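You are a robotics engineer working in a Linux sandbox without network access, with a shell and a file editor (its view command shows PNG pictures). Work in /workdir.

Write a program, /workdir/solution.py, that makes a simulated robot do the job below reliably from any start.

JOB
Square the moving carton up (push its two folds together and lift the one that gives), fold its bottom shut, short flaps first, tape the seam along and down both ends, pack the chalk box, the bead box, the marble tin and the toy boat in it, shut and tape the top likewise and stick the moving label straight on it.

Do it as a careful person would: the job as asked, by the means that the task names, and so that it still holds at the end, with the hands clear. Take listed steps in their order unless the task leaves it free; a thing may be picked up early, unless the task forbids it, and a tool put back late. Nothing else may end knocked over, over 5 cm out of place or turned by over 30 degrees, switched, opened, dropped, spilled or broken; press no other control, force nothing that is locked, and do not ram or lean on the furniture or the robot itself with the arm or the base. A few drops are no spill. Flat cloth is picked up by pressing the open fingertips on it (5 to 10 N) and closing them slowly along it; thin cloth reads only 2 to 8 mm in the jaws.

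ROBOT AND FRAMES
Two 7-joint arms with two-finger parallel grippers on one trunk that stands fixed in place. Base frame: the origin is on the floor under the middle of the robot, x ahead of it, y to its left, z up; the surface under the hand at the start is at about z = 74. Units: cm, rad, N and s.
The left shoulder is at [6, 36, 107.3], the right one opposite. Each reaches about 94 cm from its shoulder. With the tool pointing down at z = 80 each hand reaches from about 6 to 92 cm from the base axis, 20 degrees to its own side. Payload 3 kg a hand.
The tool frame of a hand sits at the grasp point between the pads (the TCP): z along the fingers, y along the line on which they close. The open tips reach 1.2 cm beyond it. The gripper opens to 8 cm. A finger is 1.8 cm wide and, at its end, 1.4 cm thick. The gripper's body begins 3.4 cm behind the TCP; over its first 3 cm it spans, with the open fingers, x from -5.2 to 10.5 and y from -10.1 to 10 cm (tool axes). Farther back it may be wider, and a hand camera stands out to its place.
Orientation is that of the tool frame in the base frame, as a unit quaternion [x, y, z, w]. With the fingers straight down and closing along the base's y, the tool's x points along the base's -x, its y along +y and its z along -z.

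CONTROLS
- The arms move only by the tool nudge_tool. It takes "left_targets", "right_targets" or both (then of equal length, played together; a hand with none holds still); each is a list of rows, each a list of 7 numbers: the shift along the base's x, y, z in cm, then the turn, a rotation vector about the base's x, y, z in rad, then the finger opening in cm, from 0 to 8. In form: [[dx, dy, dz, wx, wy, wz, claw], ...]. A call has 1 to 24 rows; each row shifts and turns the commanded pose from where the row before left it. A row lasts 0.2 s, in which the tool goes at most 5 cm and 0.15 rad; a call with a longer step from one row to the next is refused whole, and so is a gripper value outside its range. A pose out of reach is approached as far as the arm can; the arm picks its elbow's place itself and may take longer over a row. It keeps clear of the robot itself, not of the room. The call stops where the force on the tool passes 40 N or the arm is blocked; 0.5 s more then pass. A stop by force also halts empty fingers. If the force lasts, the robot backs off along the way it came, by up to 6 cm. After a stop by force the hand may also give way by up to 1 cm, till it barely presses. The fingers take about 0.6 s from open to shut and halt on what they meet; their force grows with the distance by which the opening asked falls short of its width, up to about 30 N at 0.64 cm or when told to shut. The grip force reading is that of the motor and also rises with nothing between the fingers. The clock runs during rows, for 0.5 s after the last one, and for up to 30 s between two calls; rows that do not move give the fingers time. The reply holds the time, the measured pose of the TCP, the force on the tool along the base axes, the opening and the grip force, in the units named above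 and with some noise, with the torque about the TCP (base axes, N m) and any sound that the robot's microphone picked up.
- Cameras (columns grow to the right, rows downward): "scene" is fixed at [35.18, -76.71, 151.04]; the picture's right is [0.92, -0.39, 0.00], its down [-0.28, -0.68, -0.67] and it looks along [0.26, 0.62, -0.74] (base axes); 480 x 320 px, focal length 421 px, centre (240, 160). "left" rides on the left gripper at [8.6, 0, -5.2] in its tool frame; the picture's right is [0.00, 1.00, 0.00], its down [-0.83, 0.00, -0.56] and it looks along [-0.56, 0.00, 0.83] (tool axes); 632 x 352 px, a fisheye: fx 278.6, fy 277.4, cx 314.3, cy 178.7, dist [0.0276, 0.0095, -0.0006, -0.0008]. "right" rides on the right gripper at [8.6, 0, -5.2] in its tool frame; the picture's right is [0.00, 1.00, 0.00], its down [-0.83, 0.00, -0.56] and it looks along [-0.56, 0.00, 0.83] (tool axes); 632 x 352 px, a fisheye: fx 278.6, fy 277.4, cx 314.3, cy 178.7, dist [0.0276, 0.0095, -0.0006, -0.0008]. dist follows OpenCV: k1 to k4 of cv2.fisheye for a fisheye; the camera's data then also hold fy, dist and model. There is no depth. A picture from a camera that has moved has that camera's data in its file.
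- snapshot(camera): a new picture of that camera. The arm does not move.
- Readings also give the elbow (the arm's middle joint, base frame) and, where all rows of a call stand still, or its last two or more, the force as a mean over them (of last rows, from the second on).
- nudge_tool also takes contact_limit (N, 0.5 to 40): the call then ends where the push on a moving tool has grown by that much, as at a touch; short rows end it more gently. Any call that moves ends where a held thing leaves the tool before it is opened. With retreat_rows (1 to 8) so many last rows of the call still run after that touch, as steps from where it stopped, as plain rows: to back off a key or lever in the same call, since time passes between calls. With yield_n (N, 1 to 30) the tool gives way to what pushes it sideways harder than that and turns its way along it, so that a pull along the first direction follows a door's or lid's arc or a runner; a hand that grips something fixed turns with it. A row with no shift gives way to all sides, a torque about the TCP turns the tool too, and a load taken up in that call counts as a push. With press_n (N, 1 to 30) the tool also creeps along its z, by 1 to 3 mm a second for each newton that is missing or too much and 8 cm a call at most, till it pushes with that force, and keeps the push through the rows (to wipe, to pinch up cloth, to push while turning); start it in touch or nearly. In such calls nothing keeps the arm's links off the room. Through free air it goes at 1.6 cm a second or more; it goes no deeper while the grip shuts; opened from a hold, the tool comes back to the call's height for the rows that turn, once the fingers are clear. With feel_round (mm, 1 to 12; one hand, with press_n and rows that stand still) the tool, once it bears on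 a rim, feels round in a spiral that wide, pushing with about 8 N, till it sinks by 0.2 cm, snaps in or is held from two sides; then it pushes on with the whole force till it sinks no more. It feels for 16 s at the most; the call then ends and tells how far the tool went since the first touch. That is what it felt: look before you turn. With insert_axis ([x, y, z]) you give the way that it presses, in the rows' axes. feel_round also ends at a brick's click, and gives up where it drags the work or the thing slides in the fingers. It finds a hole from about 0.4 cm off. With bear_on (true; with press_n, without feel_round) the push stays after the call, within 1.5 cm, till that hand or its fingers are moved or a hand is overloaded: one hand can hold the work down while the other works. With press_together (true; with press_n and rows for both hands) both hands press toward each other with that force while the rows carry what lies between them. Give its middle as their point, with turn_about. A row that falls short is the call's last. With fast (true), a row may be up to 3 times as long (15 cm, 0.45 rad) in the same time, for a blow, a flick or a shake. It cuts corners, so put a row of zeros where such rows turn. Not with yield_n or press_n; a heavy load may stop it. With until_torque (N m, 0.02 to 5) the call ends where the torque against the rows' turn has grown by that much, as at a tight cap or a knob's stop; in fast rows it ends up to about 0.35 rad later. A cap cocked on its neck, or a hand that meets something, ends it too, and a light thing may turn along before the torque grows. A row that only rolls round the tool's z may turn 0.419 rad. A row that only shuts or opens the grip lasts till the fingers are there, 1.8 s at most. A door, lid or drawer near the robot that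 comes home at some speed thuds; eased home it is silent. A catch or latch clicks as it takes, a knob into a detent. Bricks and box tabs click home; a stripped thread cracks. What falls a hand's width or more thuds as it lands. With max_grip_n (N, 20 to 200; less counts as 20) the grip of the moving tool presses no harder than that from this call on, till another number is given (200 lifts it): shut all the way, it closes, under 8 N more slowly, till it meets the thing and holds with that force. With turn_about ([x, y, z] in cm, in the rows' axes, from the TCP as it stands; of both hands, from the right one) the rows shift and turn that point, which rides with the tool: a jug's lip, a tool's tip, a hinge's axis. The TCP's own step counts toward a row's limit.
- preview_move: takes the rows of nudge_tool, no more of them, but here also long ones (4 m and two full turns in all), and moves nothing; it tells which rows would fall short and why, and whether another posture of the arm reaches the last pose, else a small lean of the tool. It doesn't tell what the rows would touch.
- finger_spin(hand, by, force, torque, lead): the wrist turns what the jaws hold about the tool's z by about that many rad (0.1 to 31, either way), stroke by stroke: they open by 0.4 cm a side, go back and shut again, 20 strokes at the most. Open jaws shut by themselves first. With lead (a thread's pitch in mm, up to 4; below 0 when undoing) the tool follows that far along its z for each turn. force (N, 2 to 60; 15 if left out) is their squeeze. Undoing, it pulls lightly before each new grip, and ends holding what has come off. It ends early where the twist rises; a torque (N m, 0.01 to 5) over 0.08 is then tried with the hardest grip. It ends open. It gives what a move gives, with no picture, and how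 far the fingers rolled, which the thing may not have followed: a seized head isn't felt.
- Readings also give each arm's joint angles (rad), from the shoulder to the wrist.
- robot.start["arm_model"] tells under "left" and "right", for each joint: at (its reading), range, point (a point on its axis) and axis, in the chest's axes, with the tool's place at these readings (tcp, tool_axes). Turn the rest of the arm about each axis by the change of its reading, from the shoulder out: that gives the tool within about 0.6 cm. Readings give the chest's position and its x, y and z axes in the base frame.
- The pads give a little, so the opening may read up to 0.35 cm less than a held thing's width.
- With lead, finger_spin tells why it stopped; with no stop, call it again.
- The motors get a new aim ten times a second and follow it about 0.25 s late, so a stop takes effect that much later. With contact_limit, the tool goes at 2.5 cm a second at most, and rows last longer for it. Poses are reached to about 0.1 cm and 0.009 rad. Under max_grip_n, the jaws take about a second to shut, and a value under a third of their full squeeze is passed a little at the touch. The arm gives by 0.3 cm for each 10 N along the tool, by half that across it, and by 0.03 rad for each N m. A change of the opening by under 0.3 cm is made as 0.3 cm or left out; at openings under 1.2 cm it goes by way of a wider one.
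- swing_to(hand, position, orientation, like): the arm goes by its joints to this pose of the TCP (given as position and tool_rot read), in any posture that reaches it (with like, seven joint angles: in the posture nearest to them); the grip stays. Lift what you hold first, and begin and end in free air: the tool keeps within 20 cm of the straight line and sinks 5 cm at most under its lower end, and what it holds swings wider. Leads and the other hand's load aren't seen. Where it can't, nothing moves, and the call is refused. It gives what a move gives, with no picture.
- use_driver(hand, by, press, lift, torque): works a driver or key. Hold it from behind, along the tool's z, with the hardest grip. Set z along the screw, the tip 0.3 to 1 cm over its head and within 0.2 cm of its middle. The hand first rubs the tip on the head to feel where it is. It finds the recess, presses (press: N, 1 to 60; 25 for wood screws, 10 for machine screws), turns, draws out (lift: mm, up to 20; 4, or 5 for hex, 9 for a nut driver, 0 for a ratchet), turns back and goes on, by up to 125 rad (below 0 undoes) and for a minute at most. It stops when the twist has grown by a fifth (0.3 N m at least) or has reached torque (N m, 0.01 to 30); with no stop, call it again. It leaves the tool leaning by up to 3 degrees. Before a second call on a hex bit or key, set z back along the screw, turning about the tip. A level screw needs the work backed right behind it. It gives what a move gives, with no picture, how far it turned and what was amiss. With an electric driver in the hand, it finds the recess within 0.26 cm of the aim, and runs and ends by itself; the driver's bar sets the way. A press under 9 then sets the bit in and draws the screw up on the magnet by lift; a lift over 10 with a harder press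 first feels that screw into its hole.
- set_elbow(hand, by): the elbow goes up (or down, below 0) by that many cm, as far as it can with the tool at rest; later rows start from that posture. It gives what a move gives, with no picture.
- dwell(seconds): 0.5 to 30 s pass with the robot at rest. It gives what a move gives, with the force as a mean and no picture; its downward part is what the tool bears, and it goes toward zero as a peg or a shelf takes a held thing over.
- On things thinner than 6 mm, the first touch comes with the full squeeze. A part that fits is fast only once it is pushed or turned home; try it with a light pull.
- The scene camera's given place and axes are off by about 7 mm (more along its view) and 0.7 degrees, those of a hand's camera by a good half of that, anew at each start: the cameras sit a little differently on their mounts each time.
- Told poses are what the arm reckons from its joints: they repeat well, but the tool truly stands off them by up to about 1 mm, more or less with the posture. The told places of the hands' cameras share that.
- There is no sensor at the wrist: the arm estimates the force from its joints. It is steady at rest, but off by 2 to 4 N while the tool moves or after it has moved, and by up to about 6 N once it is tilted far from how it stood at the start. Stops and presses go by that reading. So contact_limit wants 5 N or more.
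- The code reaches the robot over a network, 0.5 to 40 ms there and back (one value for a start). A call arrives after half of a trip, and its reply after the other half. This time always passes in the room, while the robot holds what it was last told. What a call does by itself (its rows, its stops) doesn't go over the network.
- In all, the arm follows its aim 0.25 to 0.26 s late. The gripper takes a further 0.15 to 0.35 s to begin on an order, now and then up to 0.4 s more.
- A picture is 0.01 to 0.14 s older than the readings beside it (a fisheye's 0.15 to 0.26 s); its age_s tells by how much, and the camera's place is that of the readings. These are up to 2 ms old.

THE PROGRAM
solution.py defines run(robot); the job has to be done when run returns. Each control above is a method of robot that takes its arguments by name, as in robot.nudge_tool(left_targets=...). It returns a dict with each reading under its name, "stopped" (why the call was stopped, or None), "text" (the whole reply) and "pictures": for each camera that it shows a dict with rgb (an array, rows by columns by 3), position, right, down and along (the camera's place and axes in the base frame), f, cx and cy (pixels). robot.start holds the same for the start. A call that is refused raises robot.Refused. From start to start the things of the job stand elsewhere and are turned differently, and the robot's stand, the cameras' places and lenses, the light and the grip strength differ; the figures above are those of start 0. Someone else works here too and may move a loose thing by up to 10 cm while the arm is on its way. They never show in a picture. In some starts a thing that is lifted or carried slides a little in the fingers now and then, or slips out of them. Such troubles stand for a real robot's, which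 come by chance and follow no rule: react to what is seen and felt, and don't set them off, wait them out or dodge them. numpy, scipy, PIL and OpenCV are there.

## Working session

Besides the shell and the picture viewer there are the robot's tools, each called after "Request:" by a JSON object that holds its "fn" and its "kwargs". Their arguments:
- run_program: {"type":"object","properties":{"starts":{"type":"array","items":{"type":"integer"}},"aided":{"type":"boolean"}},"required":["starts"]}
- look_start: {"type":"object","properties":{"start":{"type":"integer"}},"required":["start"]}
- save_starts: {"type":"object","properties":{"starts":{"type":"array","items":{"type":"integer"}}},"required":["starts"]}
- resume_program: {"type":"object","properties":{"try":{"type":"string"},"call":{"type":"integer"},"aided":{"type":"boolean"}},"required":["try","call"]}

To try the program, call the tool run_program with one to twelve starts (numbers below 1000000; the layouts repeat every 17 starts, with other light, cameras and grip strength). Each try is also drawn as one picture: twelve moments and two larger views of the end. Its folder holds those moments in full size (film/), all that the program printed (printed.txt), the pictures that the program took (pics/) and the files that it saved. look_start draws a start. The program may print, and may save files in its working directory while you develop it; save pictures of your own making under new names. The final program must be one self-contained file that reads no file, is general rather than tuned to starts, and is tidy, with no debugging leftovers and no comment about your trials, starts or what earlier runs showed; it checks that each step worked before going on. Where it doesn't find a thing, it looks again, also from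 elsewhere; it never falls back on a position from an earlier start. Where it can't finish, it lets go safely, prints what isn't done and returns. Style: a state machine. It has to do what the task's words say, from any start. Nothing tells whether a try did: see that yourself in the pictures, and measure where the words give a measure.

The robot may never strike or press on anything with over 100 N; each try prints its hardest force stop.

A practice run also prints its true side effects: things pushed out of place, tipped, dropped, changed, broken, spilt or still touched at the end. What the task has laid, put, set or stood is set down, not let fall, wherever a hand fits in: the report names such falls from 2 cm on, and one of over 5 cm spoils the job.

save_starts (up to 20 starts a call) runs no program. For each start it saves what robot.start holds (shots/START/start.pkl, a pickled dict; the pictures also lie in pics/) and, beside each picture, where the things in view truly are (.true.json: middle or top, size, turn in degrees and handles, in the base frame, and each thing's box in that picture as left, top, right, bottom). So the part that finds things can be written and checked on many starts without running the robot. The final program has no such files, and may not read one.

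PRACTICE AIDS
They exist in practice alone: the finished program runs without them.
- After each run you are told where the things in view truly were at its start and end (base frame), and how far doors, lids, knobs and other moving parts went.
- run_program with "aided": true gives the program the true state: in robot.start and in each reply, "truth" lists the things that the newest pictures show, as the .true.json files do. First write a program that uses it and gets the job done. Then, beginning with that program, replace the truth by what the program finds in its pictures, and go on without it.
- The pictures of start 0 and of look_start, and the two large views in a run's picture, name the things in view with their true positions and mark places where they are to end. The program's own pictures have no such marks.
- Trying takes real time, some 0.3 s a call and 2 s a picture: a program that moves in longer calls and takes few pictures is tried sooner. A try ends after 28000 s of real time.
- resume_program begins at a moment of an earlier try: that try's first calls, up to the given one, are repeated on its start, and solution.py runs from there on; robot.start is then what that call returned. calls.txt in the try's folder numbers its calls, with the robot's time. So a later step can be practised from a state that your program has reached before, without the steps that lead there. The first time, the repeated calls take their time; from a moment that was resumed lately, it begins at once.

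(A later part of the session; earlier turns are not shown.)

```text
truly, at the start (base frame, cm): moving carton middle [53.4, -5.2, 74.2], turned -92.0 degrees; chalk box middle [66.5, 39.9, 76.4], turned 172.0 degrees; moving carton inside top [48.9, -5.1, 81.8], turned -92.0 degrees; bead box middle [44.7, 33.2, 76.8], turned 172.0 degrees; marble tin middle [54.9, 32.6, 76.8], turned 85.0 degrees; toy boat middle [51.0, 41.6, 77.0], turned 171.0 degrees; moving label middle [63.4, -58.9, 82.6], turned -91.0 degrees; moving carton back top flap middle [61.8, -20.5, 75.1], turned to 0.0 degrees (shut 90.0, open 0.0); moving carton back wall middle [52.9, -20.2, 75.1], turned to 178.0 degrees (shut 90.0, open 0.0); moving carton right wall middle [52.8, -23.7, 74.4], turned to 2.0 degrees (shut 90.0, open 0.0); moving carton front top flap middle [62.2, -5.5, 74.2], turned to 0.0 degrees (shut 90.0, open 0.0); moving carton left top flap middle [62.0, -2.0, 74.8], turned to 0.0 degrees (shut 90.0, open 0.0); red tape gun middle [56.6, -42.5, 78.0], turned -1.0 degrees; small yellow play board middle [56.1, 31.1, 74.5], turned 85.0 degrees; moving carton back bottom flap middle [44.0, -20.0, 75.1], turned to 0.0 degrees (shut 90.0, open 0.0); moving carton left wall middle [53.5, -1.7, 74.8], turned to 2.0 degrees (shut 90.0, open 0.0)
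truly, at the end (base frame, cm): moving carton middle [64.8, -5.5, 79.2], turned -59.0 degrees; moving label middle [55.6, -11.6, 84.6], turned 32.0 degrees; moving carton right top flap middle [62.1, -16.2, 83.9], turned to 89.7 degrees (shut 90.0, open 0.0); moving carton left top flap middle [54.7, -3.4, 83.9], turned to 89.7 degrees (shut 90.0, open 0.0); moving carton back top flap middle [55.3, -12.1, 84.4], turned to 88.8 degrees (shut 90.0, open 0.0); moving carton front top flap middle [61.5, -7.5, 84.4], turned to 89.0 degrees (shut 90.0, open 0.0); moving carton right wall middle [64.2, -19.4, 79.2], turned to 87.5 degrees (shut 90.0, open 0.0); moving carton left wall middle [52.6, -0.3, 79.2], turned to 87.5 degrees (shut 90.0, open 0.0); moving carton back wall middle [52.0, -14.1, 79.2], turned to 92.5 degrees (shut 90.0, open 0.0); red tape gun middle [56.5, -42.3, 78.0], turned 0.0 degrees; moving carton leaflet middle [97.2, -5.1, 87.3], turned -78.0 degrees
truly, parts that move: moving carton back top flap turns from 90 (shut) to 0 (open) degrees: 0 at the start, -126.2 to 88.9 on the way, 88.8 at the end; moving carton back wall turns from 90 (shut) to 0 (open) degrees: 178 at the start, 77.4 to 178 on the way, 92.5 at the end; moving carton right wall turns from 90 (shut) to 0 (open) degrees: 2 at the start, 2 to 102.6 on the way, 87.5 at the end; moving carton front top flap turns from 90 (shut) to 0 (open) degrees: 0 at the start, -124.9 to 89 on the way, 89 at the end; moving carton left top flap turns from 90 (shut) to 0 (open) degrees: 0 at the start, -123.3 to 91.2 on the way, 89.7 at the end; moving carton back bottom flap turns from 90 (shut) to 0 (open) degrees: 0 at the start, -26.8 to 90.3 on the way, 90 at the end; moving carton left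 wall turns from 90 (shut) to 0 (open) degrees: 2 at the start, 2 to 102.6 on the way, 87.5 at the end; moving carton front bottom flap turns from 90 (shut) to 0 (open) degrees: 0 at the start, -28.7 to 90.2 on the way, 90 at the end

start 205: the program ran to its end; ended at 725 s after 537 calls; force stops 0; side effects: none; picture: runs/076_start205/film.png
truly, at the start (base frame, cm): moving carton middle [67.8, -7.0, 74.2], turned -84.0 degrees; chalk box middle [78.0, 14.8, 76.4], turned 77.0 degrees; moving carton inside top [63.4, -7.5, 81.8], turned -84.0 degrees; bead box middle [72.9, 36.9, 76.8], turned 77.0 degrees; marble tin middle [71.6, 26.8, 76.8], turned -10.0 degrees; toy boat middle [80.9, 30.1, 77.0], turned 76.0 degrees; moving label middle [80.7, -57.9, 82.6], turned -90.0 degrees; small yellow play board middle [70.0, 25.8, 74.5], turned -10.0 degrees; moving carton back bottom flap middle [60.5, -22.9, 75.1], turned to 0.0 degrees (shut 90.0, open 0.0); moving carton back wall middle [69.4, -22.0, 75.1], turned to 178.0 degrees (shut 90.0, open 0.0); red tape gun middle [73.6, -41.6, 78.0], turned 0.0 degrees; moving carton back top flap middle [78.2, -21.0, 75.1], turned to 0.0 degrees (shut 90.0, open 0.0); moving carton front bottom flap middle [59.0, -8.0, 74.2], turned to 0.0 degrees (shut 90.0, open 0.0); small brown play board middle [73.7, -50.1, 74.5], turned -90.0 degrees; moving carton left bottom flap middle [59.0, -4.4, 74.8], turned to 0.0 degrees (shut 90.0, open 0.0); moving carton left wall middle [67.5, -3.6, 74.8], turned to 2.0 degrees (shut 90.0, open 0.0)
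truly, at the end (base frame, cm): moving carton middle [70.4, -7.4, 79.3], turned -63.0 degrees; moving label middle [61.0, -12.8, 84.7], turned 29.0 degrees; moving carton right top flap middle [66.9, -17.8, 83.9], turned to 89.6 degrees (shut 90.0, open 0.0); moving carton left top flap middle [60.5, -4.5, 83.9], turned to 89.6 degrees (shut 90.0, open 0.0); moving carton back top flap middle [60.4, -13.2, 84.5], turned to 87.4 degrees (shut 90.0, open 0.0); moving carton front top flap middle [67.0, -9.1, 84.5], turned to 87.9 degrees (shut 90.0, open 0.0); moving carton right wall middle [68.8, -21.1, 79.2], turned to 87.5 degrees (shut 90.0, open 0.0); moving carton left wall middle [58.6, -1.2, 79.2], turned to 87.5 degrees (shut 90.0, open 0.0); moving carton back wall middle [57.0, -15.0, 79.2], turned to 92.5 degrees (shut 90.0, open 0.0); red tape gun middle [73.4, -41.4, 78.0], turned 1.0 degrees; small brown play board middle [73.8, -50.1, 74.5], turned -90.0 degrees; small yellow play board middle [70.1, 25.9, 74.5], turned -9.0 degrees
truly, parts that move: moving carton back bottom flap turns from 90 (shut) to 0 (open) degrees: 0 at the start, -28.2 to 90.1 on the way, 89.9 at the end; moving carton back wall turns from 90 (shut) to 0 (open) degrees: 178 at the start, 74.3 to 178 on the way, 92.5 at the end; moving carton back top flap turns from 90 (shut) to 0 (open) degrees: 0 at the start, -127.3 to 87.6 on the way, 87.4 at the end; moving carton front bottom flap turns from 90 (shut) to 0 (open) degrees: 0 at the start, -29 to 90 on the way, 89.9 at the end; moving carton left bottom flap turns from 90 (shut) to 0 (open) degrees: 0 at the start, -1.5 to 97.2 on the way, 89.7 at the end; moving carton left wall turns from 90 (shut) to 0 (open) degrees: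 2 at the start, 2 to 105.7 on the way, 87.5 at the end; moving carton front top flap turns from 90 (shut) to 0 (open) degrees: 0 at the start, -124.1 to 88 on the way, 87.9 at the end; moving carton left top flap turns from 90 (shut) to 0 (open) degrees: 0 at the start, -122.8 to 91.1 on the way, 89.6 at the end

start 222: the program ran to its end; ended at 675 s after 527 calls; force stops 0; side effects: none; picture: runs/076_start222/film.png
truly, at the start (base frame, cm): moving carton middle [67.8, -7.1, 74.2], turned -84.0 degrees; chalk box middle [78.0, 14.8, 76.4], turned 77.0 degrees; moving carton inside top [63.4, -7.5, 81.8], turned -84.0 degrees; bead box middle [72.9, 36.9, 76.8], turned 77.0 degrees; marble tin middle [71.6, 26.8, 76.8], turned -10.0 degrees; toy boat middle [80.9, 30.1, 77.0], turned 76.0 degrees; moving label middle [80.7, -58.0, 82.6], turned -90.0 degrees; small yellow play board middle [70.0, 25.7, 74.5], turned -10.0 degrees; moving carton back bottom flap middle [60.5, -22.9, 75.1], turned to 0.0 degrees (shut 90.0, open 0.0); moving carton back wall middle [69.4, -22.0, 75.1], turned to 178.0 degrees (shut 90.0, open 0.0); red tape gun middle [73.6, -41.6, 78.0], turned 0.0 degrees; moving carton back top flap middle [78.2, -21.1, 75.1], turned to 0.0 degrees (shut 90.0, open 0.0); moving carton front bottom flap middle [59.0, -8.0, 74.2], turned to 0.0 degrees (shut 90.0, open 0.0); moving carton left bottom flap middle [59.0, -4.5, 74.8], turned to 0.0 degrees (shut 90.0, open 0.0); moving carton left wall middle [67.5, -3.6, 74.8], turned to 2.0 degrees (shut 90.0, open 0.0); moving carton front top flap middle [76.7, -6.2, 74.2], turned to 0.0 degrees (shut 90.0, open 0.0)
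truly, at the end (base frame, cm): moving carton middle [70.6, -6.7, 79.2], turned -63.0 degrees; moving label middle [61.0, -12.1, 84.5], turned 28.0 degrees; moving carton left top flap middle [60.7, -3.9, 83.9], turned to 89.8 degrees (shut 90.0, open 0.0); moving carton right top flap middle [67.2, -17.1, 83.9], turned to 89.8 degrees (shut 90.0, open 0.0); moving carton front top flap middle [67.2, -8.4, 84.3], turned to 90.2 degrees (shut 90.0, open 0.0); moving carton back top flap middle [60.6, -12.5, 84.3], turned to 90.1 degrees (shut 90.0, open 0.0); moving carton left wall middle [58.8, -0.5, 79.2], turned to 87.6 degrees (shut 90.0, open 0.0); moving carton right wall middle [69.0, -20.4, 79.2], turned to 87.6 degrees (shut 90.0, open 0.0); moving carton back wall middle [57.2, -14.3, 79.2], turned to 92.4 degrees (shut 90.0, open 0.0); red tape gun middle [73.6, -41.4, 78.0], turned 0.0 degrees; small yellow play board middle [70.0, 25.9, 74.5], turned -9.0 degrees; small brown play board middle [74.0, -50.2, 74.5], turned -90.0 degrees
truly, parts that move: moving carton back bottom flap turns from 90 (shut) to 0 (open) degrees: 0 at the start, -27.8 to 90.3 on the way, 90 at the end; moving carton back wall turns from 90 (shut) to 0 (open) degrees: 178 at the start, 90.1 to 178 on the way, 92.4 at the end; moving carton back top flap turns from 90 (shut) to 0 (open) degrees: 0 at the start, -126.7 to 90.3 on the way, 90.1 at the end; moving carton front bottom flap turns from 90 (shut) to 0 (open) degrees: 0 at the start, -29.3 to 90.3 on the way, 90 at the end; moving carton left bottom flap turns from 90 (shut) to 0 (open) degrees: 0 at the start, -0.6 to 99.2 on the way, 89.7 at the end; moving carton left wall turns from 90 (shut) to 0 (open) degrees: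 2 at the start, 2 to 89.9 on the way, 87.6 at the end; moving carton front top flap turns from 90 (shut) to 0 (open) degrees: 0 at the start, -122.5 to 90.3 on the way, 90.2 at the end; moving carton left top flap turns from 90 (shut) to 0 (open) degrees: 0 at the start, -121.4 to 100.8 on the way, 89.8 at the end
```

```bash
cd /workdir; wc -l src/*.py; cat src/e_eyes.py
```

```text
  149 src/a_geom.py
  129 src/b_kin.py
  191 src/c_arms.py
  345 src/d_view.py
  211 src/e_eyes.py
  717 src/p_job.py
   80 src/z_dev.py
 1822 total


# ---------------------------------------------------------------- finding things

class Eyes:
    def __init__(self, arms):
        self.arms = arms
        self.cameras = {hand: Camera() for hand in HANDS}
        self.first, self.newest, self.boards = [], [], {}

    def look(self, hands=HANDS):
        at = {hand: (*self.arms.pose(hand), self.arms.opening(hand)) for hand in HANDS}
        self.newest = [View(self.cameras[hand], self.arms.picture(hand), at[hand], at[OTHER[hand]]) for hand in hands]
        return self.newest

    def seek(self, hands, find):
        """Finds something in new pictures. Where it does not show, the hands look again from other places."""
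        home = {hand: self.arms.aim[hand] for hand in hands}
        for shift in ((-4, 3, 4), (4, -3, 9), (-6, -5, 14), None):
            try:
                return find(self.look(hands))
            except Trouble:
                if shift is None:
                    raise
                self.arms.move({hand: [raised(home[hand], shift)] for hand in hands}, strict=False)

    def layout(self, views):
        """Fits of the flat carton and of both boards."""
        fits = []
        for shape, colour, size in ((flat_carton, "card", (37, 25)), (board, "yellow", (35, 30)),
                                    (board, "brown", (35, 30))):
            place, filled = find_patch(views, colour, size, vec(65, 0, TABLE + 1), 72, 0.6)
            if filled < 0.15:
                raise Trouble("nothing %s is in view" % colour)
            fits.append(Fit(shape, colour, views, (place.x, place.y, place.yaw), (9, 9, 30), 1))
        settle(fits, (10, 6))
        return fits

    @staticmethod
    def by_slots(flat, views):
        """The flat carton's place, headed away from the fold that is nearer to its upper slots."""
        def darkness(place):
            points = np.array([[place(a - 3.5, side * b, 1) for a in np.arange(-2, 2.1, 0.2)]
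                               for side in (-1, 1) for b in np.arange(6, 12, 0.5)])
            light = np.concatenate([view.sample(view.tint[..., 2], at)[view.sample(view.free, at).min(1) > 0.9]
                                    for view, at in ((view, view.project(points)) for view in views)])
            return np.mean(np.median(light, 1) - light.min(1)) if len(light) else 0.15

        return max((flat, flat.moved(yaw=180)), key=darkness).facing(-90, 360)

    def survey(self):
        self.first = self.look()
        return self.layout(self.first)[0].place

    def calibrate(self):
        """Looks a second time with the hands turned, which shows how the cameras sit on their mounts."""
        views = self.first + self.look()
        fits = self.layout(views)
        settle(fits, (6, 4, 4), list(self.cameras.values()))
        if min(fit.agreement for fit in fits) < 0.42 or fits[0].agreement < 0.7:
            raise Trouble("the views of the table disagree")
        self.boards = {"yellow": fits[1].place, "brown": fits[2].place}
        return self.by_slots(fits[0].place, views)

    def front(self):
        return self.boards["brown"].x - 17.5

    def lane(self):
        """The free stretch of y between the near halves of the boards."""
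        rim = np.array([(17.5 * a, 15 * b) for s in np.linspace(-1, 1, 40) for t in (-1, 1) for a, b in ((s, t), (t, s))])
        brown, yellow = (np.array([self.boards[name](*p) for p in rim]) for name in ("brown", "yellow"))
        return brown[brown[:, 0] < self.front() + 18, 1].max(), yellow[yellow[:, 0] < self.front() + 18, 1].min()

    @staticmethod
    def locate(what, shape, colour, views, guesses, spread, enough=0.6, choices=()):
        """Fits a shape where it is expected or, failing that, round there. Its last values may have choices."""
        fits = []
        for reach, swing in ((0, 0), (3, 10), (12, 40)):
            for values in guesses:
                fit = Fit(shape, colour, views, values, spread)
                fits.append(settle([fit.search(reach, swing) if reach else fit]))
                for which, some in enumerate(choices, len(values) - len(choices)):
                    fit.sweep(which, some)
                if choices:
                    settle([fit])
            best = max(fits, key=lambda fit: fit.agreement)
            if best.agreement > enough + 0.1:
                break
        if best.agreement < enough:
            raise Trouble("the %s is not where it should be" % what)
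        return best

    def confirm(self, what, hands, shape, colour, values, spread=()):
        """A last look before the touch, in case someone has moved the thing."""
        fit = settle([Fit(shape, colour, self.look(hands), values, (1, 1, 3, *spread), 0.4)])
        if fit.agreement < 0.25 or np.hypot(*(fit.values - values)[:2]) > 1.3:
            raise Trouble("the %s is no longer where it was" % what)

    @staticmethod
    def either_way(what, shape, colour, views, patch, offset, enough):
        """Fits a small level shape whose origin lies an offset ahead of a patch, which may be headed either way."""
        fits = [Fit(shape, colour, views, way.moved(a=offset).values, (3, 3, 15), 0.4)
                for way in (patch, patch.moved(yaw=180))]
        best = max((settle([fit.search(1.6, 15)]) for fit in fits), key=lambda fit: fit.support)
        if best.agreement < enough:
            raise Trouble("the %s is not in view" % what)
        return best

    def lying(self, hands, fold):
        """The place of the lying carton's left fold, and how far it is open."""
        def find(views):
            fit = self.locate("carton", lying_carton, "card", views, [(*fold.values, shear) for shear in (2, 20, 46)],
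                              (5, 5, 15, 5))
            if len(hands) > 1:
                self.boards["yellow"] = self.locate("toys' board", board, "yellow", views, [self.boards["yellow"].values],
                                                    (3, 3, 5), 0.4).place
            return fit.place, fit.values[3]

        return self.seek(hands, find)

    def box(self, hands, bottom_up, guesses, choices=()):
        """The place of the standing carton, the angle between its walls and the angles of its upper flaps."""
        fit = self.seek(hands, lambda views: self.locate("carton", partial(standing_carton, bottom_up), "card", views,
                                                         guesses, (3, 3, 10, 10, *[15] * 4), 0.55, choices))
        return fit.place, fit.values[3], fit.values[4:]

    def untaped(self, box, top):
        """The parts of the shut carton where the colour over the seam does not stand out from the card beside it."""
        def taped(point):
            def stands_out(view):
                pixels = view.project(point + np.outer((-4, 4, -0.9, 0.9), box.b))
                tints = view.sample(view.tint, pixels) * vec(2, 1, 0.5)
                return view.sample(view.free, pixels).min() * np.linalg.norm(tints[2:] - tints[:2], axis=1).min() > 0.07

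            return any(stands_out(view) for view, side in zip(self.newest, SIDE.values())
                       if side * box.local(point)[0] > -11)

        parts = {"seam": [box(a, 0, top) for a in steps(-10, 10, 1)]}
        parts.update({hand + " end": [box(side * (11 + CARD), 0, top - z) for z in steps(1.4, 3.6, 0.2)]
                      for hand, side in SIDE.items()})
        return [name for name, points in parts.items() if np.mean([taped(point) for point in points]) < 0.7]

    def floor(self, place):
        """The height of what a thing at a place lies on."""
        return BOARD * any((np.abs(board.local(place())[:2]) < (18, 15.5)).all() for board in self.boards.values())

    def gun_height(self, place):
        return self.floor(place.moved(a=6)) + GUN_HEIGHT

    def gun(self, around, reach):
        def find(views):
            handle, _ = find_patch(views, "red", (13, 2.6), around(0, 0, BOARD + GUN_HEIGHT + 1), reach, 0.4)
            gun = self.either_way("tape gun", partial(level, GUN, BOARD + GUN_HEIGHT), "red", views, handle, 3.9, 0.6).place
            return self.locate("tape gun", partial(level, GUN, self.gun_height(gun)), "red", views, [gun.values],
                               (3, 3, 15), 0.4).place

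        return self.seek([RIGHT], find)

    def gun_in_hand(self):
        """The gun's pose in the right hand's axes: it can slide along the pads and turn between them."""
        def held(along, up, pitch):
            return compose(inverse(GUN_GRIP), (vec(along, 0, up), turn(Y, pitch)))

        hand, views = self.arms.pose(RIGHT), self.look([RIGHT])
        fits = [Fit(lambda *slip: posed(HUB, compose(hand, held(*slip))), "red", views, (0, 0, pitch),
                    (2, 0.25, 10), 0.25) for pitch in (0, -14, 14)]
        fit = max(fits, key=lambda fit: settle([fit], (40, 20, 8, 4)).agreement - abs(fit.prior[2]) / 200)
        if fit.agreement < 0.25:
            raise Trouble("the tape gun is not seen in the hand")
        return held(*fit.values)

    def toy(self, toy, around, reach):
        def find(views):
            patch, _ = find_patch(views, toy.colour, toy.size, around(0, 0, BOARD + toy.grip), reach, 0.3, False)
            return self.either_way(toy.name, partial(level, toy.slabs, self.floor(patch)), toy.colour, views, patch, 0,
                                   0.5).place

        return self.seek([LEFT], find)

    def confirm_toy(self, toy, place):
        """From near by, the toy's walls mirror the board, so the area of its colour tells more than its outline."""
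        view, = self.look([LEFT])
        pixels = grid(vec(*view.centre, 0), 200, 170, 4)[..., :2].reshape(-1, 2)
        inside, free = covered(view, level(toy.slabs, self.floor(place), *place.values), pixels), view.sample(view.free, pixels)
        if (view.sample(view.like(toy.colour), pixels) * free) @ (2 * inside - 1) < 0.35 * free @ inside:
            raise Trouble("the %s is no longer where it was" % toy.name)

    def packed(self, toy, box):
        """Whether the toy shows inside the carton."""
        place, filled = find_patch(self.look([LEFT]), toy.colour, (3, 2.5), box(0, 0, 4), 14, 0.4, False)
        return filled > 0.4 and (np.abs(box.local(place())[:2]) < (11, 7.5)).all()

    def label(self, hand, around, height):
        """The place of the label that lies flat at a height."""
        def find(views):
            band, _ = find_patch(views, "green", (2.8, 7.6), around(0, 0, height), 20, 0.3, False)
            return self.either_way("label", partial(level, LABEL, height), "label", views, band, -4.3, 0.55).place

        return self.seek([hand], find)

    def label_in_hand(self):
        """The label's pose in the right hand's axes."""
        def held(along, aside, twist):
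            return compose(inverse(LABEL_GRIP), (vec(along, aside, 0), turn(UP, twist)))

        hand = self.arms.pose(RIGHT)
        fit = Fit(lambda *slip: posed(posed(BAND, (0 * X, turn(Y, slip[3]))), compose(hand, held(*slip[:3]))), "green",
                  self.look([LEFT]), (0, 0, 0, 9), (1, 2, 15, 4), 0.25)
        if settle([fit], (40, 20, 8, 4)).agreement < 0.5:
            raise Trouble("the label is not seen in the hand")
        return held(*fit.values[:3])
```

```bash
cd /workdir; head -c 3000 runs/076_start232/log.txt; echo; cat tmp/t16.py; ls runs/076_start232 runs/076_start232/pics | head -40
```

```text
== survey 0 0s
#1 1s L[60.5 32.1 107.4] F[-0.2 0.2 -0.5] o8.0 q[0.07 -0.00 0.00 2.07 0.00 1.08 0.07] R[50.9 -22.3 106.2] F[0.0 0.0 0.1] o8.0 q[0.17 -0.22 0.12 2.34 0.03 1.02 0.27] 
#2 4s sw L[53.6 23.7 99.4] F[-2.1 -0.4 -0.8] o8.0 q[-0.77 0.25 1.05 2.06 -0.15 1.32 0.35] 
#3 6s sw L[48.0 22.0 116.0] F[0.0 -1.3 -2.6] o8.0 q[-1.60 0.55 2.12 2.06 -0.34 1.58 0.66] 
#4 7s L[47.9 21.9 116.0] F[-1.2 -0.1 -1.8] o8.0 q[-1.60 0.55 2.12 2.06 -0.34 1.58 0.66] 
#6 9s sw R[51.0 -21.3 106.1] F[-0.3 0.1 -0.9] o8.0 q[-0.61 -0.01 0.91 2.06 0.02 1.43 0.40] 
#7 12s sw R[48.0 -22.0 116.0] F[0.0 0.5 -0.6] o8.0 q[-1.60 0.55 2.12 2.06 -0.34 1.57 0.67] 
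#8 13s R[48.0 -22.0 116.0] F[0.0 0.6 -0.9] o8.0 q[-1.60 0.55 2.12 2.06 -0.34 1.57 0.66] 
#10 13s L[48.0 21.9 116.0] F[-1.0 0.9 -2.0] o8.0 q[-1.59 0.55 2.12 2.06 -0.34 1.58 0.66] R[48.0 -22.0 116.0] F[0.0 0.5 -0.8] o8.0 q[-1.60 0.55 2.12 2.06 -0.34 1.57 0.66] 
   fit [61.2 -8.8 -90.1] 0.92 [62.3 26.9 0.0] 0.78 [89.7 70.2 -91.0] 0.44
#14 15s L[48.0 21.9 116.0] F[-0.9 0.8 -2.0] o8.0 q[-1.59 0.55 2.12 2.06 -0.34 1.58 0.66] R[48.0 -22.0 116.0] F[0.0 0.5 -0.9] o8.0 q[-1.60 0.55 2.12 2.06 -0.34 1.57 0.66] 
#16 18s L[58.2 11.1 105.8] F[-1.5 2.9 -2.6] o2.0 q[-0.86 0.68 1.54 1.93 -0.72 1.27 -0.64] 
#17 20s sw R[58.2 -28.9 105.8] F[-0.7 1.3 -0.3] o8.0 q[-1.57 0.27 1.77 2.15 -0.30 1.06 1.93] 
#18 22s R[58.2 -28.8 105.8] F[-0.5 0.1 0.6] o2.0 q[-1.59 0.25 1.79 2.15 -0.27 1.06 1.90] 
#20 22s L[58.3 8.0 105.2] F[0.1 2.1 -1.5] o2.0 q[-0.74 0.70 1.49 1.88 -0.74 1.28 -0.59] R[58.2 -25.8 105.2] F[-0.6 0.4 0.4] o2.0 q[-1.56 0.13 1.79 2.15 -0.16 1.03 1.88] 
   fit [61.2 -8.9 -90.3] 0.91 [62.2 26.8 0.1] 0.84 [89.7 70.2 -91.0] 0.44
   fit [61.1 -8.7 -90.1] 0.96 [62.0 26.8 -0.0] 0.91 [89.7 71.5 -90.3] 0.43
   A bw=178 lw=2 ([61.1, -1.1, 74.2], -90.0, 0) [56.6, -1.1, 81.8]
== place_flat 22 22s
#23 25s L[58.2 11.1 105.8] F[-1.7 -1.6 -3.1] o2.0 q[-0.85 0.69 1.54 1.93 -0.72 1.28 -0.64] R[58.1 -28.8 105.8] F[-1.6 1.4 0.8] o2.0 q[-1.63 0.21 1.82 2.16 -0.24 1.05 1.88] 
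#24 27s sw L[60.3 11.9 94.6] F[-2.0 0.0 -2.6] o2.0 q[-0.27 0.46 0.76 1.90 -0.35 1.06 -0.73] 
#25 29s sw L[68.4 17.6 104.5] F[1.2 -1.6 -3.0] o2.0 q[0.26 0.24 0.03 1.88 -0.01 0.83 -0.81] 
#26 31s sw L[61.0 11.3 91.7] F[-0.6 -0.9 -2.0] o2.0 q[1.10 0.47 -0.72 2.00 0.41 0.83 -1.42] 
#27 32s L[61.1 11.2 91.6] F[0.0 1.9 -0.1] o2.0 q[1.09 0.47 -0.71 1.99 0.41 0.83 -1.42] 
#28 preview left hand would fall short: row 3, 4, 5 (row 3: the arm is stretched; short by 40.5 cm and 0.0 rad; no clear posture reaches the last pose from here)
#29 35s sw R[63.9 -34.5 104.2] F[-2.7 1.7 -0.3] o2.0 q[-0.53 0.12 0.57 2.02 -0.09 0.99 1.94] 
#30 38s sw R[68.4 -41.4 117.0] F[-0.4 1.3 -0.2] o2.0 q[0.38 0.02 -0.48 1.89 0.06 0.92 1.98] 
#31 40s sw R[61.0 -28.7 91.7] F[-1.1 -0.9 -0.3] o2.0 q[1.34 0.73 -1.28 2.14 0.88 0.97 1.13] 
#32 41s R[61.0 -28.7 91.7] F[-0.8 -0.5 -0.4] o2.0 q[1.34 0.73 -1.28 2.13 0.87 0.98 1.13] 
#33 preview right hand would fall short: row 3, 4, 5 (row 3: the arm would meet the other arm; short by 1
exec(open('/workdir/dev/lib.py').read())
for run in sys.argv[1:]:
    fs=sorted(glob.glob('runs/%s/0[0-9][0-9]_survey_?.pkl'%run))[:4]; C=cams(); V=[view(f,C) for f in fs]
    e=Eyes.__new__(Eyes); fits=e.layout(V); settle(fits,(6,4,4),list(C.values())); print(run,[(f.values,round(f.agreement,2)) for f in fits])
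show([draw(v,fits) for v in V],2,1)
runs/076_start232:
011_survey_l.pkl
011_survey_l.png
012_survey_r.pkl
012_survey_r.png
021_survey_l.pkl
021_survey_l.png
022_survey_r.pkl
022_survey_r.png
073_survey_l.pkl
073_survey_l.png
074_survey_r.pkl
074_survey_r.png
079_survey_l.pkl
079_survey_l.png
080_survey_r.pkl
080_survey_r.png
085_survey_l.pkl
085_survey_l.png
086_survey_r.pkl
086_survey_r.png
091_survey_l.pkl
091_survey_l.png
092_survey_r.pkl
092_survey_r.png
calls.txt
ck_000_survey.pkl
ck_022_place_flat.pkl
ck_038_check_flat.pkl
ck_049_survey.pkl
ck_063_survey.pkl
ck_075_survey.pkl
ck_081_survey.pkl
ck_087_survey.pkl
ck_093_give_up.pkl
ck_093_survey.pkl
film
film.png
log.txt
pics
```

```bash
cd /workdir; cat src/d_view.py; python3 tmp/t16.py 076_start232
```

```text
# ---------------------------------------------------------------- pictures

# A tint holds the logs of red over green, of green over blue and of green, all against the white table.
TINT = np.array([[1, 0, 0], [-1, 1, 1], [0, -1, 0]], np.float32)
CARD_TINT, YELLOW_TINT, BROWN_TINT = vec(0.186, 0.28, -0.43), vec(0.1, 0.475, -0.28), vec(0.19, 0.132, -0.9)
GLARE = 248

# The hue of a colour's tint, the hue's spread, and the least and most saturation.
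COLOURS = {"card": (57, 13, 0.17, 0.62), "yellow": (79, 11, 0.25, 0.9), "brown": (34, 14, 0.11, 0.45),
           "blue": (-133, 22, 0.25, 3), "purple": (-64, 25, 0.25, 3), "red": (3, 20, 0.45, 3),
           "teal": (-178, 22, 0.25, 3), "green": (151, 18, 0.4, 3)}
HAND_BALLS = [*((0, y, -6.5, 3.9) for y in (-7.5, -3.7, 0, 3.7, 7.5)), (9, 0, -6.8, 3.6),
              *((0, 0, z, 5.2) for z in (-12, -17, -22, -27))]


class Camera:
    """What is learnt about a hand's camera: its white, and a shift and turn of its mount in its own axes."""

    def __init__(self):
        self.white, self.mount = None, np.zeros(6)


class View:
    """A picture from a hand's camera."""

    def __init__(self, camera, picture, own, other):
        self.camera, self.position = camera, np.array(picture["position"], float)
        self.axes = Rotation.from_matrix(np.column_stack([picture[k] for k in ("right", "down", "along")])).as_matrix()
        self.focal, self.centre = vec(picture["f"], picture["fy"]), vec(picture["cx"], picture["cy"])
        self.lens = np.r_[np.array(picture["dist"], float)[::-1], 1]
        self.rgb = cv2.GaussianBlur(np.asarray(picture["rgb"], np.float32), (0, 0), 0.8)
        self.free = self.unblocked(own, other)
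        light = np.log(self.rgb + 4)
        if camera.white is None:
            camera.white = self.balance(light)
        light -= camera.white @ np.linalg.inv(TINT)
        self.tint = np.where(self.rgb > GLARE, light.max(2, keepdims=True), light) @ TINT

    def balance(self, light):
        """The camera's white. The table may be too bright to show it, so it is told from the card."""
        pixels = self.project(grid(vec(65, 0, TABLE), 32, 60, 1))
        tints = self.sample(light, pixels)[self.sample(self.free * (self.rgb.max(2) < GLARE), pixels) > 0.9] @ TINT
        near, casts = cKDTree(tints[:, :2]).query_ball_point, grid(vec(0.05, 0.08, 0), 0.24, 0.2, 0.01).reshape(-1, 3)
        votes = sum(np.sqrt(near((casts + tint)[:, :2], 0.03, return_length=True))
                    for tint in (0 * X, CARD_TINT, YELLOW_TINT, BROWN_TINT))
        card = tints[near((casts[np.argmax(votes)] + CARD_TINT)[:2], 0.05)]
        if len(card) < 150:
            raise Trouble("the carton is not in view")
        return (np.median(card, 0) - CARD_TINT).astype(np.float32)

    def unblocked(self, own, other):
        """Where the picture shows neither the lens's rim nor a hand; each is a position, axes and an opening."""
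        free = np.zeros(self.rgb.shape[:2], np.uint8)
        cv2.circle(free, tuple(map(int, self.centre)), int(self.focal[0] * 1.1), 1, -1)
        free[-22:] = free[:3] = 0
        for side in (-1, 1):
            finger = [(x, side * (own[2] / 2 + y), z) for x in (-1.1, 1.1) for y, z in
                      ((-0.2, 1.35), (1.6, 1.35), (-0.2, -1.2), (3.3, -2), (0.3, -3.4), (4.5, -3.4))]
            corners = self.project(own[0] + np.array(finger) @ own[1].T).astype(np.int32)
            cv2.fillConvexPoly(free, cv2.convexHull(corners), 0)
        fingers = [(0, side * (other[2] / 2 + radius - 0.5), z, radius) for side in (-1, 1)
                   for z, radius in ((0.4, 1.2), (-1, 1.3), (-2.6, 1.7))]
        for *middle, radius in fingers + HAND_BALLS:
            point = other[0] + other[1] @ middle
            if unit(point - self.position) @ self.axes[:, 2] > 0.1:
                size = self.focal[0] * radius / np.linalg.norm(point - self.position)
                cv2.circle(free, tuple(map(int, self.project(point))), int(size), 0, -1)
        return cv2.erode(free, np.ones((9, 9), np.uint8)).astype(np.float32)

    def eye(self, mount=None):
        mount = self.camera.mount if mount is None else mount
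        return self.position + self.axes @ mount[:3], self.axes @ Rotation.from_rotvec(mount[3:]).as_matrix()

    def project(self, points, mount=None):
        position, axes = self.eye(mount)
        d = (points - position) @ axes
        off = np.hypot(d[..., 0], d[..., 1]) + 1e-9
        angle = np.minimum(np.arctan2(off, d[..., 2]), 1.6)
        return self.centre + self.focal * d[..., :2] * (angle * np.polyval(self.lens, angle ** 2) / off)[..., None]

    def rays(self, pixels):
        d = (pixels - self.centre) / self.focal
        angle = bent = np.linalg.norm(d, axis=-1, keepdims=True) + 1e-9
        for _ in range(5):
            angle = bent / np.polyval(self.lens, angle ** 2)
        return np.concatenate([d * np.sin(angle) / bent, np.cos(angle)], -1) @ self.eye()[1].T

    @staticmethod
    def sample(image, pixels):
        where = pixels.reshape(len(pixels), -1, 2).astype(np.float32)
        return cv2.remap(image, where, None, cv2.INTER_LINEAR).reshape(pixels.shape[:-1] + image.shape[2:])

    def like(self, colour):
        """How much each pixel has a colour, from 0 to 1."""
        warm, sunny, bright = np.moveaxis(self.tint, 2, 0)
        if colour == "card":
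            warm = np.where(self.rgb[..., 0] > GLARE, np.maximum(warm, sunny * CARD_TINT[0] / CARD_TINT[1]), warm)
        strength = np.hypot(warm, sunny)
        if colour == "white":
            return np.clip((0.2 - strength) / 0.1, 0, 1) * np.clip((bright + 0.9) / 0.5, 0, 1)
        if colour == "label":
            return np.minimum(1, self.like("white") + self.like("green"))
        hue, spread, least, most = COLOURS[colour]
        off = wrap(np.degrees(np.arctan2(sunny, warm)) - hue) / spread
        return (np.clip((strength - least) / 0.12 + 0.5, 0, 1) * np.clip((most - strength) / 0.12 + 0.5, 0, 1)
                / (1 + off ** 4)).astype(np.float32)


def grid(middle, half_x, half_y, cell):
    x, y = np.meshgrid(np.arange(-half_x, half_x + 0.01, cell), np.arange(-half_y, half_y + 0.01, cell))
    return middle + np.stack([x, y, 0 * x], -1)


def find_patch(views, colour, size, middle, reach, cell, plain=True):
    """The place, and how well it is filled, of the level rectangle within reach that best covers a colour."""
    points = grid(middle, reach, reach, cell)
    pixels = [view.project(points) for view in views]
    seen = [view.sample(view.free, at) * (np.abs(points[..., 0] - 62) < 38) for view, at in zip(views, pixels)]
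    score = sum(s * view.sample(1 - (1 - view.like(colour)) * (1.2 + 0.6 * plain * view.like("white")), at)
                for view, at, s in zip(views, pixels, seen))
    score = score / np.maximum(sum(seen), 1)
    best, centre = (-1, None), ((len(points) - 1) / 2,) * 2
    for yaw in range(-90, 90, 3):
        spin = cv2.getRotationMatrix2D(centre, yaw, 1)
        filled = cv2.blur(cv2.warpAffine(score, spin, score.shape), [int(s / cell) | 1 for s in size])
        _, most, _, at = cv2.minMaxLoc(filled)
        if most > best[0]:
            best = most, Place(*middle[:2], yaw).moved(*(np.array(at) - centre) * cell)
    return best[1], best[0]


# ---------------------------------------------------------------- fitting shapes to outlines
# A shape is an array of slabs, each a corner and three edges.

def block(x, y, z):
    return np.array([[(x[0], y[0], z[0]), (x[1] - x[0]) * X, (y[1] - y[0]) * Y, (z[1] - z[0]) * UP]])


def disc(x, y, radius, z):
    bar = block(0.978 * radius * vec(-1, 1), 0.262 * radius * vec(-1, 1), z)
    return np.concatenate([posed(bar, (vec(x, y, 0), turn(UP, yaw))) for yaw in range(0, 180, 30)])


def posed(slabs, pose):
    return slabs @ pose[1].T + np.outer(vec(1, 0, 0, 0), pose[0])


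def level(slabs, height, x, y, yaw):
    return posed(slabs, Place(x, y, yaw).pose(height))


def covered(view, slabs, pixels):
    """Whether the rays through some pixels meet any of the slabs."""
    own = np.linalg.inv(slabs[:, 1:])
    start = np.einsum("si,sij->sj", view.eye()[0] - slabs[:, 0], own)[:, None]
    along = np.einsum("ni,sij->snj", view.rays(pixels), own) + 1e-12
    first, second = -start / along, (1 - start) / along
    return (np.minimum(first, second).max(2) < np.maximum(first, second).min(2)).any(0)


def on_slabs(slabs, index, shares):
    return slabs[index, 0] + np.einsum("ni,nij->nj", shares, slabs[index, 1:])


def outline(view, slabs, spacing):
    """Points of a shape's outline in a view: their slab, their place on it, their pixel and the outward direction."""
    eyes = np.einsum("si,sij->sj", view.eye()[0] - slabs[:, 0], np.linalg.inv(slabs[:, 1:]))
    found = []
    for i, eye in enumerate(eyes):
        facing = eye < 0, eye > 1
        for k, m, n in ((0, 1, 2), (1, 2, 0), (2, 0, 1)):
            count = int(np.linalg.norm(slabs[i, k + 1]) / spacing)
            for s, t in ((0, 0), (0, 1), (1, 0), (1, 1)):
                if count and facing[s][m] != facing[t][n]:
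                    rows = np.zeros((count, 7))
                    rows[:, [0, 1 + m, 1 + n, 4 + k]] = i, s, t, 1
                    rows[:, 1 + k] = (np.arange(count) + 0.5) / count
                    found.append(rows)
    found = np.concatenate(found)
    index, shares, edge = found[:, 0].astype(int), found[:, 1:4], found[:, 4:]
    pixels = view.project(on_slabs(slabs, index, shares))
    along = view.project(on_slabs(slabs, index, shares + 0.01 * edge)) - pixels
    inward = view.project(on_slabs(slabs, index, shares + 0.05 * (0.5 - shares) * (1 - edge))) - pixels
    normals = along[:, ::-1] * vec(1, -1) / (np.linalg.norm(along, axis=1, keepdims=True) + 1e-9)
    normals *= -np.sign((normals * inward).sum(1, keepdims=True))
    keep = (view.sample(view.free, pixels) > 0.9) & ~covered(view, slabs, pixels + 2.5 * normals)
    return index[keep], shares[keep], pixels[keep], normals[keep]


def edges(view, like, pixels, normals, reach):
    """How far outward from each pixel a colour ends, and how clearly."""
    offsets = np.arange(-reach - 4, reach + 4.1, 0.5)
    lines = pixels[:, None] + normals[:, None] * offsets[:, None]
    colour, rgb = view.sample(like, lines), view.sample(view.rgb, lines)
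    step = (colour[:, :-16] + colour[:, 3:-13] - colour[:, 13:-3] - colour[:, 16:]) / 2
    step *= view.sample(view.free, lines)[:, 8:-8]
    sharp = np.linalg.norm(rgb[:, 6:-10] - rgb[:, 10:-6], axis=2)
    best = np.argmax(step * np.sqrt(sharp) * (1 - 0.4 * np.abs(offsets[8:-8]) / reach), 1)
    return offsets[8:-8][best], np.clip(step[np.arange(len(best)), best], 0, 1)


class Fit:
    """Values of a shape that make its outline meet the ends of a colour in some views."""

    def __init__(self, shape, colour, views, values, spread, spacing=0.8):
        self.shape, self.views, self.spacing = shape, views, spacing
        self.likes = [view.like(colour) for view in views]
        self.prior, self.spread = np.array(values, float), np.array(spread, float)
        self.values, self.pairs, self.agreement, self.support = self.prior, [], 0.0, 0.0

    @property
    def place(self):
        return Place(*self.values[:3])

    def match(self, reach):
        slabs, self.pairs, agree = self.shape(*self.values), [], [np.zeros(12)]
        for view, like in zip(self.views, self.likes):
            index, shares, pixels, normals = outline(view, slabs, self.spacing)
            if len(index):
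                offset, weight = edges(view, like, pixels, normals, reach)
                self.pairs.append((view, index, shares, pixels + offset[:, None] * normals, normals, weight))
                agree.append((np.abs(offset) < 2.1) & (weight > 0.25))
        self.agreement, self.support = np.concatenate(agree).mean(), (np.concatenate(agree) - 0.4).sum()

    def search(self, reach, swing):
        """Takes the first three values, a level place, to the best within a distance and an angle."""
        slabs, middle = self.shape(*self.values), vec(*self.values[:2], 0)
        shifts, yaws = grid(0 * UP, reach, reach, 0.8).reshape(-1, 1, 3), np.arange(-swing, swing + 1, 5)
        score = np.zeros((len(yaws), len(shifts)))
        for view, like in zip(self.views, self.likes):
            index, shares, _, normals = outline(view, slabs, 2 * self.spacing)
            for row, yaw in zip(score, yaws if len(index) else ()):
                pixels = view.project((on_slabs(slabs, index, shares) - middle) @ turn(UP, yaw).T + middle + shifts)
                step = view.sample(like, pixels - 7 * normals) - view.sample(like, pixels + 7 * normals)
                row += (step * view.sample(view.free, pixels)).sum(1)
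        i, j = np.unravel_index(np.argmax(score), score.shape)
        self.prior = self.values = np.r_[self.values[:3] + vec(*shifts[j, 0, :2], yaws[i]), self.values[3:]]
        return self

    def sweep(self, which, choices):
        """Takes one of the values to the best of some choices."""
        def evidence(choice):
            slabs, total = self.shape(*np.where(np.arange(len(self.values)) == which, choice, self.values)), 0
            for view, like in zip(self.views, self.likes):
                _, _, pixels, normals = outline(view, slabs, 2 * self.spacing)
                if len(pixels):
                    total += sum((view.sample(like, pixels - k * normals) - view.sample(like, pixels + k * normals)
                                  - 0.4).sum() for k in (4, 9))
            return total

        self.prior = self.values = self.values.copy()
        self.values[which] = max(choices, key=evidence)

    def misses(self, values, mounts, scale):
        slabs, out = self.shape(*values), [(values - self.prior) / self.spread * 3]
        for view, index, shares, pixels, normals, weight in self.pairs:
            miss = ((view.project(on_slabs(slabs, index, shares), mounts.get(view.camera)) - pixels) * normals).sum(1)
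            out.append(weight * np.sign(miss) * scale * np.sqrt(np.log1p((miss / scale) ** 2)))
        return np.concatenate(out)


def settle(fits, reaches=(14, 8, 4, 4), cameras=()):
    """Refines some fits together, and with them the mounts of some cameras."""
    play = vec(0.27, 0.27, 0.27, 0.005, 0.005, 0.005)
    cuts = np.cumsum([len(fit.values) for fit in fits] + [6] * len(cameras))[:-1]
    for reach in reaches:
        def misses(values):
            parts = np.split(values, cuts)
            mounts = {camera: part * play for camera, part in zip(cameras, parts[len(fits):])}
            return np.concatenate([fit.misses(part, mounts, reach / 4) for fit, part in zip(fits, parts)]
                                  + [3 * part for part in parts[len(fits):]])

        for fit in fits:
            fit.match(reach)
        start = np.concatenate([fit.values for fit in fits] + [camera.mount / play for camera in cameras])
        parts = np.split(least_squares(misses, start, max_nfev=6, x_scale="jac").x, cuts)
        for fit, part in zip(fits, parts):
            fit.values = part
        for camera, part in zip(cameras, parts[len(fits):]):
            camera.mount = part * play
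    for fit in fits:
        fit.match(4)
    return fits[0]


# ---------------------------------------------------------------- the shapes of the things

def carton(origin, u, v, shear, first=(0, 0, 0, 0), second=(0, 0, 0, 0)):
    """Walls and flaps round the carton's middle; u is along a long wall. The flaps' angles are inward from straight."""
    w = np.cross(u, v)
    long, short = 22 * u, 15 * (cos(shear) * u + sin(shear) * v)
    corner, slabs = origin - (long + short) / 2, []
    for i, side in enumerate((long, short, -long, -short)):
        out = unit(np.cross(side, w))
        slabs.append([corner - WALL / 2 * w, side, CARD * out, WALL * w])
        for end, angle in ((w, first[i]), (-w, second[i])):
            thick = CARD * (out * cos(angle) + end * sin(angle))
            slabs.append([corner + (WALL * end + 0.5 * unit(side) + CARD * out - thick) / 2, side - 0.5 * unit(side),
                          thick, FLAP * (end * cos(angle) - out * sin(angle))])
        corner = corner + side
    return np.array(slabs)


def lying_carton(x, y, yaw, shear=2):
    """Placed by its left fold."""
    fold = Place(x, y, yaw)
    return carton(fold(11 + 7.5 * cos(shear), 0, CARD + 7.5 * sin(shear)), fold.a, UP, shear)


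def flat_carton(x, y, yaw):
    return lying_carton(*Place(x, y, yaw)(-18.5)[:2], yaw)


def standing_carton(bottom_up, x, y, yaw, shear, *flaps):
    """The upper flaps are in the order of their sides: b, -a, -b, a."""
    box = Place(x, y, yaw)
    middle = box(0, 0, RIM[bottom_up] - WALL / 2)
    return carton(middle, -box.a, -box.b, shear, flaps, [0 if bottom_up else 90] * 4)


board = partial(level, block((-17.5, 17.5), (-15, 15), (0, BOARD)), 0)

# The label has its green band toward x. The fingertips hold it at NIP, which is its origin while it is held.
LABEL, FEEDER, NIP = block((-5.7, 5.7), (-3.8, 3.8), (-0.02, 0)), 8.6, -3.9
BAND = block((2.85 - NIP, 5.7 - NIP), (-3.8, 3.8), (-0.02, 0))
LABEL_GRIP = -1.2 * X, tool(X, -Y)

# The gun's frame has its origin where the handle is held, x toward the roller and z along the roll's axis.
HUB = disc(8.4, 2.67, 3.7, (2.3, 2.6))
GUN = np.concatenate([block((-10.3, 2.6), (-1, 1), (-1.8, 1.2)), HUB])
GUN_HEIGHT, ROLLER = 2.9, vec(19.05, -3.3, 0)
GUN_GRIP = np.zeros(3), turn(Y, -27) @ np.diag([1.0, -1, -1])
GUN_POINTS = np.array([ROLLER, (8.4, 8.2, 0), (-10.3, 0, 0)]) @ GUN_GRIP[1]


# A toy is held with the TCP at a height over its foot; its slot is where the TCP goes in the carton: a, b, z, and the
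# hand's roll and lean, which keep its body and camera off the rim.
Toy = namedtuple("Toy", "name colour size slabs grip slot")
HULL = np.concatenate([block((-4.2, 3.2), (-2, 2), (0, 1.7)), [[(0.4, 0, 0), (2.8, -2, 0), (2.8, 2, 0), 1.7 * UP]]])
TOYS = (Toy("chalk box", "blue", (9.2, 5.4), block((-4.6, 4.6), (-2.7, 2.7), (0, 2.6)), 2.4, (0, -0.8, 2.95, 0, 22)),
        Toy("bead box", "purple", (7.8, 5), block((-3.9, 3.9), (-2.5, 2.5), (0, 3.4)), 3.3, (6.2, 0.8, 4.9, 23, 11)),
        Toy("marble tin", "red", (5.4, 5.4), disc(0, 0, 2.7, (0, 3.5)), 3.4, (-6.1, 0.8, 5.2, -21, 11)),
        Toy("toy boat", "teal", (8.6, 4), HULL, 1.8, (0, -0.3, 4.85, 0, 16)))
076_start232 [(array([ 61.1,  -8.7, -90.1]), np.float64(0.96)), (array([62. , 26.8, -0. ]), np.float64(0.91)), (array([ 89.7,  71.5, -90.3]), np.float64(0.43))]
```

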